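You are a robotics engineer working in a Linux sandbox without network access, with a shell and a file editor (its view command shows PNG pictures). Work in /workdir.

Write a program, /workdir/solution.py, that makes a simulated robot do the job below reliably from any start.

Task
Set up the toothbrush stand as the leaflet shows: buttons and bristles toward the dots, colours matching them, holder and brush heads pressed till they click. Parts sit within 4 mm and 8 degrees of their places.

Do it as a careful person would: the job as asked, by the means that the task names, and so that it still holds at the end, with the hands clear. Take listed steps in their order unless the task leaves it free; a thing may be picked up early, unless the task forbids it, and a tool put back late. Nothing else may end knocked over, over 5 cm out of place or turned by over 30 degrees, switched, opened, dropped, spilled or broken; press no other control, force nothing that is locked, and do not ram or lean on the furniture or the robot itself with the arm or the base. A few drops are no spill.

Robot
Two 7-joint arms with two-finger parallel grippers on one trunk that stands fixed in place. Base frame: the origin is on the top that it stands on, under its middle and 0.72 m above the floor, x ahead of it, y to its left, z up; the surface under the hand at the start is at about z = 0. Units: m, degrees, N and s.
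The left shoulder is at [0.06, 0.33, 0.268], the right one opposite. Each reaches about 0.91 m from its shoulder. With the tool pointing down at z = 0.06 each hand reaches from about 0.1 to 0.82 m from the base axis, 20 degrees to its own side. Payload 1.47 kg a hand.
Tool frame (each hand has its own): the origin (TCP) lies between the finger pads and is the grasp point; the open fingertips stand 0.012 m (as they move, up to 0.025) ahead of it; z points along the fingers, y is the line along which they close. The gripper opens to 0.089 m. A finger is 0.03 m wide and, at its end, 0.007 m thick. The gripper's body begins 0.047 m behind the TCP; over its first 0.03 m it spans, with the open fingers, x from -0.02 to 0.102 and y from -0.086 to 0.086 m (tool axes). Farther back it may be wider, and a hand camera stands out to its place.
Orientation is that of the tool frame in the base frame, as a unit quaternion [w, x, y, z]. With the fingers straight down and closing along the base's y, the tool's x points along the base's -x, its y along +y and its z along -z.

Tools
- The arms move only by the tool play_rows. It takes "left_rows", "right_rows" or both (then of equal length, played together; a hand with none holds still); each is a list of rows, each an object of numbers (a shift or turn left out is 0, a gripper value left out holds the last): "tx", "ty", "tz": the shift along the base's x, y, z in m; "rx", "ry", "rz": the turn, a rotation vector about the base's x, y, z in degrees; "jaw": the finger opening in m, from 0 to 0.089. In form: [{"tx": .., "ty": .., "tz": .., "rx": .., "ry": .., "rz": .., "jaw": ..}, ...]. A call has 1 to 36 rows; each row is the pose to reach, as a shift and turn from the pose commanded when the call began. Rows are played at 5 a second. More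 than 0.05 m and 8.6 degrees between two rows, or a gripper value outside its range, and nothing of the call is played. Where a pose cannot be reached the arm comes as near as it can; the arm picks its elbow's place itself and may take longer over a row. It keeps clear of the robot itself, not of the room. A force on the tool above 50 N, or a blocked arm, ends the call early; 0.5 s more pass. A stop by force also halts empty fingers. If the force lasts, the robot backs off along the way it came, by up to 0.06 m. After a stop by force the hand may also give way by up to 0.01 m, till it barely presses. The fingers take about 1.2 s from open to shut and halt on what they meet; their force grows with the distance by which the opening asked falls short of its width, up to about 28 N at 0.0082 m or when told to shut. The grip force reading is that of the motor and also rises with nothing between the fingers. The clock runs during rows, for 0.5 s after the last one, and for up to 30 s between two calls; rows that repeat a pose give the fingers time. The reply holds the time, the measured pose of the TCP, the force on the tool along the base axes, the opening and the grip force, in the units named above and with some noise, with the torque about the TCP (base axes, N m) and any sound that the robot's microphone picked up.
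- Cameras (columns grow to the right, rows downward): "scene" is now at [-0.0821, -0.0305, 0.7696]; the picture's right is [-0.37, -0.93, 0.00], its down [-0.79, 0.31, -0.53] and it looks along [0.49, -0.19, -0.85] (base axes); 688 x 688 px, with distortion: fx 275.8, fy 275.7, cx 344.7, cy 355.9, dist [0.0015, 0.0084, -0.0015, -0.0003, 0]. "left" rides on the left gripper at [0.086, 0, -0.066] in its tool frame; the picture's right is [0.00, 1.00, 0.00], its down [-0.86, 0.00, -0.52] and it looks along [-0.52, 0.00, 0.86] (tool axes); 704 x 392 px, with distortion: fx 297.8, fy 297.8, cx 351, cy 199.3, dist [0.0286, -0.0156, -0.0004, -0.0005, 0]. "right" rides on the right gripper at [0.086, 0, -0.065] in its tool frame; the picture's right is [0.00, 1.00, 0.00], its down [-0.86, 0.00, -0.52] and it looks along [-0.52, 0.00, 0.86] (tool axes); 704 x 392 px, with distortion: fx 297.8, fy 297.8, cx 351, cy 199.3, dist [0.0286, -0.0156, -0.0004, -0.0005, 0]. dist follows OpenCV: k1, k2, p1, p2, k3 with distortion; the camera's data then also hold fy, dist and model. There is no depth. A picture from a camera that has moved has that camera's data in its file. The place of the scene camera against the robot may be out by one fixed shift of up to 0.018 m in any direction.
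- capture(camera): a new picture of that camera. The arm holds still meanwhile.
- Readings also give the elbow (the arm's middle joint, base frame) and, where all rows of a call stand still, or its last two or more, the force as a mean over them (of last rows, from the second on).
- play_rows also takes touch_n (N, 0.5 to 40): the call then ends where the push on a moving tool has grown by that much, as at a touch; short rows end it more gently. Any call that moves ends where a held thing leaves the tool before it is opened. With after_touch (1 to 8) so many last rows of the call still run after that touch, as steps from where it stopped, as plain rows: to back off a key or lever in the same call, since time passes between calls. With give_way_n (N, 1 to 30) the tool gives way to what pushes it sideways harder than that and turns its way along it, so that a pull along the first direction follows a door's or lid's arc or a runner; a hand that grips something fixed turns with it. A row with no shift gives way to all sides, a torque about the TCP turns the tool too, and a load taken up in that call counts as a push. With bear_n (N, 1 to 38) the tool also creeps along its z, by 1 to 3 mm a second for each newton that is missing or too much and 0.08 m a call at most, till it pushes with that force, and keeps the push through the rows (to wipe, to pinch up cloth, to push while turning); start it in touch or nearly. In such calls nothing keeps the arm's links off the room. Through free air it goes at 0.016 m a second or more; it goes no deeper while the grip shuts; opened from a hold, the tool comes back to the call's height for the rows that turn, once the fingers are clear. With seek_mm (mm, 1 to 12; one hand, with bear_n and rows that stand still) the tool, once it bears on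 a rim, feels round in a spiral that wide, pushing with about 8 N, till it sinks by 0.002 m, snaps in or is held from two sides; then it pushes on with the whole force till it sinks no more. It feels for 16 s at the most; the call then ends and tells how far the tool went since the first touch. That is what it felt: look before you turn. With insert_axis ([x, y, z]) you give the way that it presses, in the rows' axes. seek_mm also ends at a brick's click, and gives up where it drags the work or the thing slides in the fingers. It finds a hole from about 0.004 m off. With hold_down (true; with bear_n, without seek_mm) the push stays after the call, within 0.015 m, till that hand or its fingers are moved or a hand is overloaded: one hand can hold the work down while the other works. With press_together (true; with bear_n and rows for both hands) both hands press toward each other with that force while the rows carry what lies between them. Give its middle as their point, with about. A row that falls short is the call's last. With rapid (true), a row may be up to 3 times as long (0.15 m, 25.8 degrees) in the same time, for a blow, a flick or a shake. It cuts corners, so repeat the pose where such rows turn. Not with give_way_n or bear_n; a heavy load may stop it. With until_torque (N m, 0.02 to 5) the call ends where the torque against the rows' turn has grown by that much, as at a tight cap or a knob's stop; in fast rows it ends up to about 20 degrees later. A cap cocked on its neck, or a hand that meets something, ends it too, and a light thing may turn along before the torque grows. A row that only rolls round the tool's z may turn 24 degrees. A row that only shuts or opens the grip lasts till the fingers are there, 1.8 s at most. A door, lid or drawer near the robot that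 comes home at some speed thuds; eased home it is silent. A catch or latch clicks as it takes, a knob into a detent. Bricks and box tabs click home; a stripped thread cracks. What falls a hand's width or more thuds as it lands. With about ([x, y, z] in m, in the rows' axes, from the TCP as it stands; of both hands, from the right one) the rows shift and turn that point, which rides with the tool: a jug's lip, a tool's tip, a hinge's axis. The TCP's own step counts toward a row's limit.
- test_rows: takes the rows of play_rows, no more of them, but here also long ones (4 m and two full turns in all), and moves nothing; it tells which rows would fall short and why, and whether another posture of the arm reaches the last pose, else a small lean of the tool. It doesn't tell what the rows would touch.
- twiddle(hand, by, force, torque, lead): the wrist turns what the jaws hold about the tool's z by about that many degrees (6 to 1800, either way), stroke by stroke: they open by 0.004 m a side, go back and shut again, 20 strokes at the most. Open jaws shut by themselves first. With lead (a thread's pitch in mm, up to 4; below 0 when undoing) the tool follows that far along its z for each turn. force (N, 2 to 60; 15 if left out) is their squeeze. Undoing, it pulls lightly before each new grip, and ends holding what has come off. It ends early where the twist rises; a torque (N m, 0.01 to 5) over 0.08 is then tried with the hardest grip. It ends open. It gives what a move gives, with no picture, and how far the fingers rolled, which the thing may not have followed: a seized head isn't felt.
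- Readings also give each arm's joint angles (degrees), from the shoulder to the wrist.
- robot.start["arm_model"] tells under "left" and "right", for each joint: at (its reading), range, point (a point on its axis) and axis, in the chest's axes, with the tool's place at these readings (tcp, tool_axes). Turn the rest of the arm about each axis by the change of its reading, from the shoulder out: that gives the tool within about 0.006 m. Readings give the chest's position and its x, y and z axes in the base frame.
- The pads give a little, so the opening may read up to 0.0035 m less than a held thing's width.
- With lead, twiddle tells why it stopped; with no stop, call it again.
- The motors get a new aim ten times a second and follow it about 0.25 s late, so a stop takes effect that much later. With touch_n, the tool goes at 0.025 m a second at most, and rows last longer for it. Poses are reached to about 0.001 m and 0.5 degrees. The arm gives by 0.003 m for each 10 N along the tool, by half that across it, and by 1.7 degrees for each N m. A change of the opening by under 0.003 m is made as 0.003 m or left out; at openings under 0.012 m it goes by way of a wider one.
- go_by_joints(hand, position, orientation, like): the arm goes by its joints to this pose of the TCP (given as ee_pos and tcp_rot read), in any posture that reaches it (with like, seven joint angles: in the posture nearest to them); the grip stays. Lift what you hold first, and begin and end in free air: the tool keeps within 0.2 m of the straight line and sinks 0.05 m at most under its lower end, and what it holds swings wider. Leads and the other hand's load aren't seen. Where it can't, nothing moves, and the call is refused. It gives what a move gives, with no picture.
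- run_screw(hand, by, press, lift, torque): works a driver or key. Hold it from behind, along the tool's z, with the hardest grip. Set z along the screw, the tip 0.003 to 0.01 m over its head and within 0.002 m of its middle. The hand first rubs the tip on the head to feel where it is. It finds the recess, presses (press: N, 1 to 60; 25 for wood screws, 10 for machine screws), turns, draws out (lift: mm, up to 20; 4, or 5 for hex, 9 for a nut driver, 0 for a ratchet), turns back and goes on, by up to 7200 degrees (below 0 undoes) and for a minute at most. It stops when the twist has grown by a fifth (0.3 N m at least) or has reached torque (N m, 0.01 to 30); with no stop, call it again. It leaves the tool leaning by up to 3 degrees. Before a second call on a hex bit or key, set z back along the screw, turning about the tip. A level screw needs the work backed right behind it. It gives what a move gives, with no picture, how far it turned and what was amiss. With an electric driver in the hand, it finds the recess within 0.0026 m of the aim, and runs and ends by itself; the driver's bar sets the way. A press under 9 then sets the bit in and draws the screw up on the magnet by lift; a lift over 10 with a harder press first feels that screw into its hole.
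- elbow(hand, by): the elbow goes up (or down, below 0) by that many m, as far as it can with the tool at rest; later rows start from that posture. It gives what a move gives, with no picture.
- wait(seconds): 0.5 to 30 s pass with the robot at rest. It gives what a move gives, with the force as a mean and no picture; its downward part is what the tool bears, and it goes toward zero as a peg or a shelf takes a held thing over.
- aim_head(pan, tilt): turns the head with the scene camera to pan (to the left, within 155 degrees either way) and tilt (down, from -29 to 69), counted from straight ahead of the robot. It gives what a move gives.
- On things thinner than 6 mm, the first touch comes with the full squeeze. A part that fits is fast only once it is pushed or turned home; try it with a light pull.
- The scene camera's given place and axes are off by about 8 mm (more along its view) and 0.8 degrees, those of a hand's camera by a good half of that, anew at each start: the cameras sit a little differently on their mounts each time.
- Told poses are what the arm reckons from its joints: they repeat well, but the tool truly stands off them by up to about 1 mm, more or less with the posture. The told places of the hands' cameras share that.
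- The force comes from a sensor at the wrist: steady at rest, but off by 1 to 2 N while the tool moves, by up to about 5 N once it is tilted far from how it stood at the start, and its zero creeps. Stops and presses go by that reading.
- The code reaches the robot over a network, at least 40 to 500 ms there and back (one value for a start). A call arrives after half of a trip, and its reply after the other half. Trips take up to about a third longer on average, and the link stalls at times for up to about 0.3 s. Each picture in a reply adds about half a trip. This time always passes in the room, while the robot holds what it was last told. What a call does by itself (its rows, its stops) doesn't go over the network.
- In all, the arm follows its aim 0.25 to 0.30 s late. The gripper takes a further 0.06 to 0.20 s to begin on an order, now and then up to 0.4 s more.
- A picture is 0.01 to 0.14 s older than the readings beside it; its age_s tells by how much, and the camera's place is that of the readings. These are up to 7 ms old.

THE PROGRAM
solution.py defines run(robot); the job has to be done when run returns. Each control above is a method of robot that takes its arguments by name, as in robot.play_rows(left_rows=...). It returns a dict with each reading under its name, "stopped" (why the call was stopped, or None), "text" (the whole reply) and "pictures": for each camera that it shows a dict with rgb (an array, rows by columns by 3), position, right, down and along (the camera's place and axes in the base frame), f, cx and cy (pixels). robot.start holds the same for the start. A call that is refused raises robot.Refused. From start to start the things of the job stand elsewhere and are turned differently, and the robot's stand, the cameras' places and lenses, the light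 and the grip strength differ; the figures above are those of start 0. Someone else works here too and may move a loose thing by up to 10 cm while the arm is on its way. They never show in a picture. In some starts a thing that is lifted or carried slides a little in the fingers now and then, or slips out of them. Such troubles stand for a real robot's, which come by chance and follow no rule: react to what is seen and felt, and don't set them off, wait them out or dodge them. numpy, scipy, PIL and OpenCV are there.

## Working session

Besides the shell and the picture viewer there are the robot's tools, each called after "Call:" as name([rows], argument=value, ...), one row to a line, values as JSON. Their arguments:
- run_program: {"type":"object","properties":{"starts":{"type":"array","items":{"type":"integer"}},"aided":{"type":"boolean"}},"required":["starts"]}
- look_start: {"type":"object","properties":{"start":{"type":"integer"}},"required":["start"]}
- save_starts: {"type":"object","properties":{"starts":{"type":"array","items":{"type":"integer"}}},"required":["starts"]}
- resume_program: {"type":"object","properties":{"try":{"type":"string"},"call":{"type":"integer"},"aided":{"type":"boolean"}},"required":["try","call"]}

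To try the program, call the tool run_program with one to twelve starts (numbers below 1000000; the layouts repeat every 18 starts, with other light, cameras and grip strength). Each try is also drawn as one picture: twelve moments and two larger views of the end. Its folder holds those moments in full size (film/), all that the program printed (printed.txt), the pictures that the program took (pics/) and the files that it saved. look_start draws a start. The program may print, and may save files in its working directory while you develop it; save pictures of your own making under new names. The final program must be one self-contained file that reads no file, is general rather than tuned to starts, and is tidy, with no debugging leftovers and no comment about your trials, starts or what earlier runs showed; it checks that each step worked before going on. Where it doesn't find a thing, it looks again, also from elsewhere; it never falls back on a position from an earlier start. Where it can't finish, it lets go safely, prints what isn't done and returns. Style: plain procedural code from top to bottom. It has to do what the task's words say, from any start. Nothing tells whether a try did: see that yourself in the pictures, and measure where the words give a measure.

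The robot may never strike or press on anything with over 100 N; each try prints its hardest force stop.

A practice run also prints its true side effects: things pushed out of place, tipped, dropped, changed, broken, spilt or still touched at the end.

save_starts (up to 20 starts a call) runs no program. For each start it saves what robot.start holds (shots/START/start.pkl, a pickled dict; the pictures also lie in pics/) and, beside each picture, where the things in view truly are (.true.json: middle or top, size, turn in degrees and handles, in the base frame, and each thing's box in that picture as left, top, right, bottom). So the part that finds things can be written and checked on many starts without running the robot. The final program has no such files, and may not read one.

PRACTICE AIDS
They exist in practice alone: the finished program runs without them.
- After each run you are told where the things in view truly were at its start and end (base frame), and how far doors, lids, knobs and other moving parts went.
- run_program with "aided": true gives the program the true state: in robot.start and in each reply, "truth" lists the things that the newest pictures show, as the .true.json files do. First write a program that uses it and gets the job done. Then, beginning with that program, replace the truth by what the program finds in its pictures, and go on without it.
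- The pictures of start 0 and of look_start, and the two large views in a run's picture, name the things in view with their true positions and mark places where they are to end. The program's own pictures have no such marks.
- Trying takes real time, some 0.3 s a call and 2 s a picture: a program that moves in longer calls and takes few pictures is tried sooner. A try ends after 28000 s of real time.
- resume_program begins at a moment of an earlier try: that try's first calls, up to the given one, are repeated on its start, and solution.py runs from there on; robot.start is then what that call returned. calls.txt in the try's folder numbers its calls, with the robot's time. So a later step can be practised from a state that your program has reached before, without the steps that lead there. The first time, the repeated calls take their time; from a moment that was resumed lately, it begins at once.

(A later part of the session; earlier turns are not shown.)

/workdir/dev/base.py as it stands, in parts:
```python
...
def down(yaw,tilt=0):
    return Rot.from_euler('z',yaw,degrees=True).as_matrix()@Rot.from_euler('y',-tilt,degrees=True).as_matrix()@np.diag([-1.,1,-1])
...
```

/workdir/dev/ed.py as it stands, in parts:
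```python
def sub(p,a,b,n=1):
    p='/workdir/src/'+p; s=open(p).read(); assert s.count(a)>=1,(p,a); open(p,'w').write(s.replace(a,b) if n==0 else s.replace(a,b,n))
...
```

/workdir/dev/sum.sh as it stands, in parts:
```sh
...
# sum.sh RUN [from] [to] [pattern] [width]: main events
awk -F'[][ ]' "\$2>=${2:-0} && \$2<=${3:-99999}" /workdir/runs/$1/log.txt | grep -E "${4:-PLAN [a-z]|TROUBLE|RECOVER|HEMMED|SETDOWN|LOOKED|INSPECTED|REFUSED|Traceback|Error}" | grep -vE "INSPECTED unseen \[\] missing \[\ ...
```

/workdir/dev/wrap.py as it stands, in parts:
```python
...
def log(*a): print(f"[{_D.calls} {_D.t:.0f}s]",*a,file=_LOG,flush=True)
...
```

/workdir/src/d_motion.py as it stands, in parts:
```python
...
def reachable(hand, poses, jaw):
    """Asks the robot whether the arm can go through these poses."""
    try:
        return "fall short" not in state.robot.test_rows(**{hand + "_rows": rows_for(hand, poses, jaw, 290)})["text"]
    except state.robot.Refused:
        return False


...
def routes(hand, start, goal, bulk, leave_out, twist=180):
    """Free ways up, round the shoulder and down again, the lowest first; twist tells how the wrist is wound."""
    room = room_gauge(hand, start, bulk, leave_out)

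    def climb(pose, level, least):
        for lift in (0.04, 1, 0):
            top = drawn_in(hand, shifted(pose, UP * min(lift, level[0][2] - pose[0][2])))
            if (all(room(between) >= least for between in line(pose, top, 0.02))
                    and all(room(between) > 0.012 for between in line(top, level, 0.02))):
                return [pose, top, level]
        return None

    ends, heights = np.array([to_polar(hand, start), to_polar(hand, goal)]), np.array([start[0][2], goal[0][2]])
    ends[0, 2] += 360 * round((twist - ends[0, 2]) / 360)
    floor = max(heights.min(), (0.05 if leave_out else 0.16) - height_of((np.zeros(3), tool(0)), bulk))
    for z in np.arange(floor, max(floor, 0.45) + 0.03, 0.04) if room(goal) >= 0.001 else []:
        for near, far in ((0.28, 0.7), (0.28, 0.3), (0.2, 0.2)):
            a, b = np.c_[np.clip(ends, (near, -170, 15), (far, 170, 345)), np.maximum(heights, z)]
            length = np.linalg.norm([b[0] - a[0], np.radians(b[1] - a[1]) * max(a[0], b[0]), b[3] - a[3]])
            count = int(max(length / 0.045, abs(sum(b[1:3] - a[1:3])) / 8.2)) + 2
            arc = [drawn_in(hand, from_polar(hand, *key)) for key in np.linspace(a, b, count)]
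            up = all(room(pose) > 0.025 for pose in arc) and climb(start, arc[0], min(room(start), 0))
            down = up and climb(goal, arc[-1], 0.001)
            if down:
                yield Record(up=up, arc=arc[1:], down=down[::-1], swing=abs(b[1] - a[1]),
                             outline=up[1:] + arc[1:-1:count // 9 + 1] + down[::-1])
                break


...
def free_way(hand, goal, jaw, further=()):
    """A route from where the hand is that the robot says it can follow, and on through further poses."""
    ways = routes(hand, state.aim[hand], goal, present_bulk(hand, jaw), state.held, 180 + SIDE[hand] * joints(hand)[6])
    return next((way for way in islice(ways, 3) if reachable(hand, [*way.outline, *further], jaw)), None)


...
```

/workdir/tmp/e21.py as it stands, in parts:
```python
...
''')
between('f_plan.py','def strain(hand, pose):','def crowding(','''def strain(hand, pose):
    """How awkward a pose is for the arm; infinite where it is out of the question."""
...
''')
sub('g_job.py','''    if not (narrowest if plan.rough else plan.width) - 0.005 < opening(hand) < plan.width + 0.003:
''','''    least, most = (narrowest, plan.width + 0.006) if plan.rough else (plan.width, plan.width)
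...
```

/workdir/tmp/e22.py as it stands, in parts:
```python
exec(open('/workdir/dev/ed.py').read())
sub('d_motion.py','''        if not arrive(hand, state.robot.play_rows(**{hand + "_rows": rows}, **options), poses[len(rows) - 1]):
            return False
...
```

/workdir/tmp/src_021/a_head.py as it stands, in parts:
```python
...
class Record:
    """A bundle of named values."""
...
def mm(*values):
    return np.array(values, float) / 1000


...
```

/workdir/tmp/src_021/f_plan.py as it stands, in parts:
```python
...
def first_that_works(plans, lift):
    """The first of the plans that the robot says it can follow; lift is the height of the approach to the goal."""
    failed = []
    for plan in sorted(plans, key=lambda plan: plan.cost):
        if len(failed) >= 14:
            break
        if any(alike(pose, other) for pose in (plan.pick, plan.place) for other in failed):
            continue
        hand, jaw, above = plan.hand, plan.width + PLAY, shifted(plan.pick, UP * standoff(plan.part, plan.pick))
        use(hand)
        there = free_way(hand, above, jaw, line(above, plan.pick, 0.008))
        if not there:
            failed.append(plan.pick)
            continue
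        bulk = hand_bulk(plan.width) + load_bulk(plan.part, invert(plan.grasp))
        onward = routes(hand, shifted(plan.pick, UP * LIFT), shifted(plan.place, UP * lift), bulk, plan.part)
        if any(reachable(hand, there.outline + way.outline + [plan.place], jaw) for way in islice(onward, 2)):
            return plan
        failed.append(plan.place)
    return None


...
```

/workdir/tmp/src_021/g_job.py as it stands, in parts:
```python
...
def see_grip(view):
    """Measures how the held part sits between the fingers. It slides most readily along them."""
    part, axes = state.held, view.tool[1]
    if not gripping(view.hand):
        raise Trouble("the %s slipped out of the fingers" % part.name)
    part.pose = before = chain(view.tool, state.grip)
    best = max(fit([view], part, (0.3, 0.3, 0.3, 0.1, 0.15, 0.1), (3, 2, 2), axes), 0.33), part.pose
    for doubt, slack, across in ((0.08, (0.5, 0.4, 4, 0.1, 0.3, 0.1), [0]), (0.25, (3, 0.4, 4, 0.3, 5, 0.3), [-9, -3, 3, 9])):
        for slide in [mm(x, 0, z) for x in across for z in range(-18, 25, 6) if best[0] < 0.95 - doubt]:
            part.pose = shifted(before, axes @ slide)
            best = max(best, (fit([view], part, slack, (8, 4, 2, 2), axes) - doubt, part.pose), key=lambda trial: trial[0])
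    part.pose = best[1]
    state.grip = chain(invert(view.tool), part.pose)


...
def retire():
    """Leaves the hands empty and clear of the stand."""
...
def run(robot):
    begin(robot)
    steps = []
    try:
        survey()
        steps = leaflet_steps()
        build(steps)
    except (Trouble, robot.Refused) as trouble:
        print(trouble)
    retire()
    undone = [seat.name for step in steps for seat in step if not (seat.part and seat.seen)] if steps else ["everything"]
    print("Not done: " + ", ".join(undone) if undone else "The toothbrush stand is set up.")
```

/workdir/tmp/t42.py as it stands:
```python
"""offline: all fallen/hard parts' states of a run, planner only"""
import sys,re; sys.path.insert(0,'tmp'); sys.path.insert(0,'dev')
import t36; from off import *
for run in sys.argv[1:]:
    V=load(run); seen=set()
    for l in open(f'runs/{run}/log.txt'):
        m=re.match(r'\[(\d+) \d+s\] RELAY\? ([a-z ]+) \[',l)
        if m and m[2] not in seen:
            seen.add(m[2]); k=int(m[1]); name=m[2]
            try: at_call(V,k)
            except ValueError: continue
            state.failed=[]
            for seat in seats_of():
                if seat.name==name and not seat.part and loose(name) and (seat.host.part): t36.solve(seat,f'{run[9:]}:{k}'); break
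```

View /workdir/runs/021_start75/film.png

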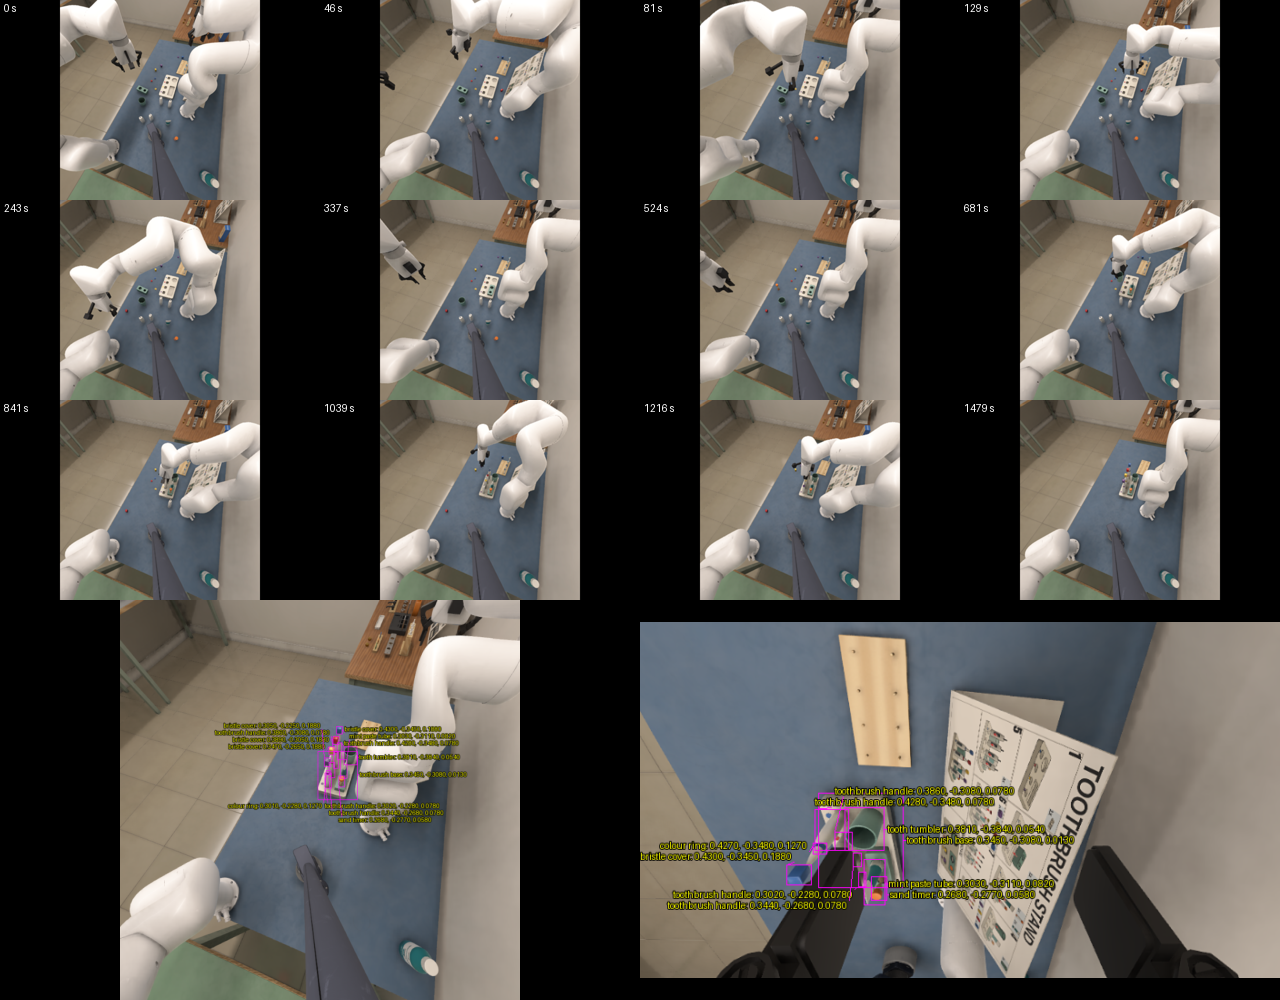

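```bash
cd /workdir; cat > tmp/e23.py <<'E'
exec(open('/workdir/dev/ed.py').read())
sub('g_job.py','''    for doubt, slack, across in ((0.08, (0.5, 0.4, 4, 0.1, 0.3, 0.1), [0]), (0.25, (3, 0.4, 4, 0.3, 5, 0.3), [-9, -3, 3, 9])):
        for slide in [mm(x, 0, z) for x in across for z in range(-18, 25, 6) if best[0] < 0.95 - doubt]:
''','''    searches = [(0.87, 0.08, (0.5, 0.4, 4, 0.1, 0.3, 0.1), [0])]
    if part.kind != "cover":        # too little shows of a cover to tell a turn from a shift
        searches.append((0.46, 0.25, (3, 0.4, 4, 0.3, 5, 0.3), [-9, -3, 3, 9]))
    for enough, doubt, slack, across in searches:
        for slide in [mm(x, 0, z) for x in across for z in range(-18, 25, 6) if best[0] < enough]:
''')
sub('d_motion.py','''                yield Record(up=up, arc=arc[1:], down=down[::-1], swing=abs(b[1] - a[1]),
                             outline=up[1:] + arc[1:-1:count // 9 + 1] + down[::-1])
                break
''','''                yield Record(up=up, arc=arc[1:], down=down[::-1], swing=abs(b[1] - a[1]))
                break


def outline(way, count):
    """The corners of a route, with at most so many poses along its arc."""
    return way.up[1:] + way.arc[:-1:len(way.arc) // count + 1] + way.down
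''')
sub('d_motion.py','[*way.outline, *further]','[*outline(way, 22), *further]')
sub('f_plan.py','''        if any(reachable(hand, there.outline + way.outline + [plan.place], jaw) for way in islice(onward, 2)):''',
'''        if any(reachable(hand, outline(there, 8) + outline(way, 17) + [plan.place], jaw) for way in islice(onward, 2)):''')
E
python tmp/e23.py; f(){ awk -F'[][ ]' "\$2>=$2 && \$2<=$3" runs/$1/log.txt | grep -v " fit " | sed "s/  */ /g; s/\[ /[/g; s/the commanded pose is now the measured one//; s/F \[[^]]*\]//" | cut -c1-${4:-170}; }; bash dev/sum.sh 021_start55 280 470 "PLAN [a-z]|TROUBLE|RECOVER|SETDOWN|LOOKED|FOUND|SET |GOTC"; f 021_start55 378 392; echo; f 021_start57 240 247
```

```text
[288 535s] TROUBLE in travel : the left hand was stopped on its way
[288 535s] RECOVER
[301 558s] TROUBLE in travel : there is no free way for the left hand
[307 570s] FOUND handle s0.97 m0.68 [114.6 3.9 12.1] y88.2 t90.0 up0.00; missing [] cpu5
[307 570s] LOOKED missing []
[309 570s] PLAN handle 22 left w24 cost1.3 pick[31 -63 11 306 0] place[35 -31 12 75 0]
[335 637s] SET handle [-29. -28.1 8. ] y0.0 t0.0
[337 637s] PLAN handle 5 left w24 cost2.1 pick[34 -52 11 93 0] place[37 -22 11 246 0]
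[360 686s] SET handle [29.1 -28.5 7.6] y0.0 t0.1
[362 686s] PLAN handle 62 left w29 cost7.0 pick[36 -67 3 50 -30] place[43 -73 9 179 60]
[373 713s] SETDOWN handle [180. -60. 0.] y15.7 t0.0
[383 738s] TROUBLE in travel : there is no free way for the left hand
[383 738s] TROUBLE in travel : there is no free way for the left hand
[383 738s] TROUBLE in travel : there is no free way for the left hand
[383 738s] TROUBLE in travel : there is no free way for the left hand
[383 738s] TROUBLE in travel : there is no free way for the left hand
[383 738s] TROUBLE in travel : there is no free way for the left hand
[383 738s] LOOKED missing []
[383 738s] PLAN handle 11 None
[383 738s] TROUBLE in first_that_works : the left arm can't get out of the way
[383 738s] RECOVER
[391 781s] GOTCLEAR
[405 807s] LOOKED missing []
[407 807s] PLAN handle 11 left w24 cost0.2 pick[41 -73 11 271 0] place[40 -14 12 239 0]
[431 858s] SET handle [87.1 -28.1 7.4] y0.0 t0.1
[446 881s] PLAN blue ring 462 left w18 cost0.0 pick[62 21 3 183 0] place[34 -40 15 189 0]
[378 725s] look left
[378 725s] GRIP handle d[0.1 0. -0. ] r[-0. -0. -0.] s0.50
[379 729s] l n5 {'touch_n': 4} [184.7 -77.9 101.7]  jaw 28.8/28.2 
[380 732s] l n29 {'touch_n': 3} [184.7 -78.2 87.4]  jaw 28.8/27.9 stopped in row 13 (left hand): touch; 
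[381 733s] l n19 {'touch_n': 3} [184.7 -78.2 87.4]  jaw 28.8/27.7 stopped in row 3 (left hand): touch; 
[381 733s] LOWER 3N left 20.5 side [0. -0.3] 
[382 735s] l n2 [184.7 -78.2 87.4]  jaw 43.2/0.0 
[383 738s] l n12 [184.8 -77.8 177.7]  jaw 43.2/0.0 [70 49 6 63 -4 128 2] 
[383 738s] TROUBLE in travel : there is no free way for the left hand
[383 738s] TROUBLE in travel : there is no free way for the left hand
[383 738s] TROUBLE in travel : there is no free way for the left hand
[383 738s] TROUBLE in travel : there is no free way for the left hand
[383 738s] TROUBLE in travel : there is no free way for the left hand
[383 738s] TROUBLE in travel : there is no free way for the left hand
[383 738s] review: missing []
[383 738s] LOOKED missing []
[383 738s] PLAN handle 11 None
[383 738s] TROUBLE in first_that_works : the left arm can't get out of the way
[383 738s] RECOVER
[384 770s] l n2 [184.8 -77.8 177.6]  jaw 57.1/0.0 
[385 773s] l n9 [184.3 -77.7 237.8]  jaw 57.1/0.0 [70 47 7 56 -4 137 2] 
[386 773s] test (row 2: the arm would meet the other arm; short by 0.201 m and 55.0 degrees; another posture of the arm reaches the last pose)
[387 773s] test (row 1: the arm would meet the other arm; short by 0.01 m and 0.0 degrees; another posture of the arm reaches the last pose)
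[388 773s] test (row 1: the arm would meet the other arm; short by 0.021 m and 0.0 degrees; another posture of the arm reaches the last pose)
[389 773s] test (row 2: the arm would meet the other arm; short by 0.031 m and 0.0 degrees; no clear posture reaches the last pose from here; it does with the tool tu
[391 781s] l n20 {'touch_n': 5} [219.9 -17.2 287.7]  jaw 57.1/0.1 
[391 781s] GOTCLEAR

[240 397s] l n2 [-89.5 -128.1 79.3]  jaw 22.8/23.1 
[241 400s] l n8 [-89.9 -127.7 109.6]  jaw 22.8/23.3 [69 17 27 122 36 52 -121] 
[242 400s] look left
[242 400s] GRIP timer d[0.1 0. 0. ] r[-0. 0. -0.] s0.71
[242 400s] INSERT timer
[243 400s] test (row 3: the arm would meet the other arm; short by 0.011 m and 2.0 degrees; another posture of the arm reaches the last pose)
[244 400s] test (row 3: the arm would meet the other arm; short by 0.003 m and 1.0 degrees; another posture of the arm reaches the last pose)
[245 400s] test (row 3: the arm would meet the other arm; short by 0.015 m and 3.0 degrees; another posture of the arm reaches the last pose)
[246 400s] TROUBLE in travel : there is no free way for the left hand
[246 400s] RECOVER
[247 404s] l n7 [-89.4 -128.1 149.6]  jaw 22.8/23.5 [68 13 28 121 36 57 -119] 
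```

```bash
cd /workdir; cat dev/drop.py; cat > tmp/e24.py <<'E'
exec(open('/workdir/dev/ed.py').read())
sub('g_job.py','''    except (Trouble, robot.Refused) as trouble:
        print(trouble)
    retire()''','''    except Exception as trouble:
        print("The work can't go on:", trouble)
    retire()''')
E
python tmp/e24.py; sed -i 's/^    except Exception as trouble:\n//' dev/wrap.py; cat >> dev/wrap.py <<'E'
_build=build
def build(steps):
    try: _build(steps)
    except Exception: log(_tb.format_exc()); raise
E
python tmp/t42.py 020_start44 | cut -c1-120; bash dev/build.sh dev dev/drop.py; cp -r src tmp/src_022
```

```text
# ======== development: lets chosen parts fall on purpose, to practise the recovery ========
_DROPS=3; _CAP=2700
_begin=begin
def begin(robot):
    _begin(robot); _D.rng=np.random.default_rng(int(abs(sum(robot.start['pictures']['scene']['position']))*1e7)); _D.drop=False
    _D.which=set(_D.rng.choice(20,_DROPS,replace=False).tolist()); _D.seats=[]; log('WILLDROP',sorted(_D.which))
_insert=insert
def insert(plan,seat):
    _D.drop=False
    if id(seat) not in _D.seats: _D.drop=len(_D.seats) in _D.which; _D.seats.append(id(seat))
    return _insert(plan,seat)
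_travel=travel
def travel(hand,goal,jaw=None):
    if _D.t>_CAP: raise RuntimeError('time cap')
    if _D.drop and state.held:
        _D.drop=False; way=free_way(hand,goal,jaw)
        if way:
            keys=[state.aim[hand]]+way.up[1:]+way.arc; poses=[p for a,b in zip(keys,keys[1:]) for p in line(a,b,0.04)]
            k=int(len(poses)*_D.rng.random()**1.5*0.9)
            if k: play(hand,poses[:k])
            log('FORCED DROP',state.held.name,k,len(poses),_ps(chain(reading(hand),state.grip)))
            set_jaw(hand,opening(hand)+0.01); set_jaw(hand,state.squeeze)
            raise Trouble('forced drop')
    return _travel(hand,goal,jaw)
44:95 OK  holder direct r 6 0s
44:102 OK  handle direct r 0 1s
44:506 OK  blue ring r 6 w18 [37 27 218  6]>[51 -19 298  6]L | r 5 w18 [51 -19 286 30]>[50 -15 255 -60]S | direct r 0 5s
44:820 OK  head r 7 w68 [19 48 205 15]>[33 -42 205 15]L | r 7 w11 [34 -42 279 32]>[38 -36 20 -60]S | direct r 2 12s
44:940 OK  blue cover r 8 w16 [12 138 330 -24]>[33 -47 302 -24]S | direct r 0 14s
1993 solution.py
```

```bash
cd /workdir; ls; tail -5 solution.py; wc -l solution.py; cat dev/build.sh
```

```text
dev
pics
runs
shots
solution.py
src
start0
tmp
            if k: play(hand,poses[:k])
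            log('FORCED DROP',state.held.name,k,len(poses),_ps(chain(reading(hand),state.grip)))
            set_jaw(hand,opening(hand)+0.01); set_jaw(hand,state.squeeze)
            raise Trouble('forced drop')
    return _travel(hand,goal,jaw)
1993 solution.py
#!/bin/bash
# build.sh dev  -> solution.py with logging ; build.sh final -> clean solution.py
cd /workdir; cat src/*.py > solution.py
[ "$1" = dev ] && cat dev/wrap.py >> solution.py
[ -n "$2" ] && cat $2 >> solution.py
python -c "import ast;ast.parse(open('solution.py').read())" && wc -l solution.py
```

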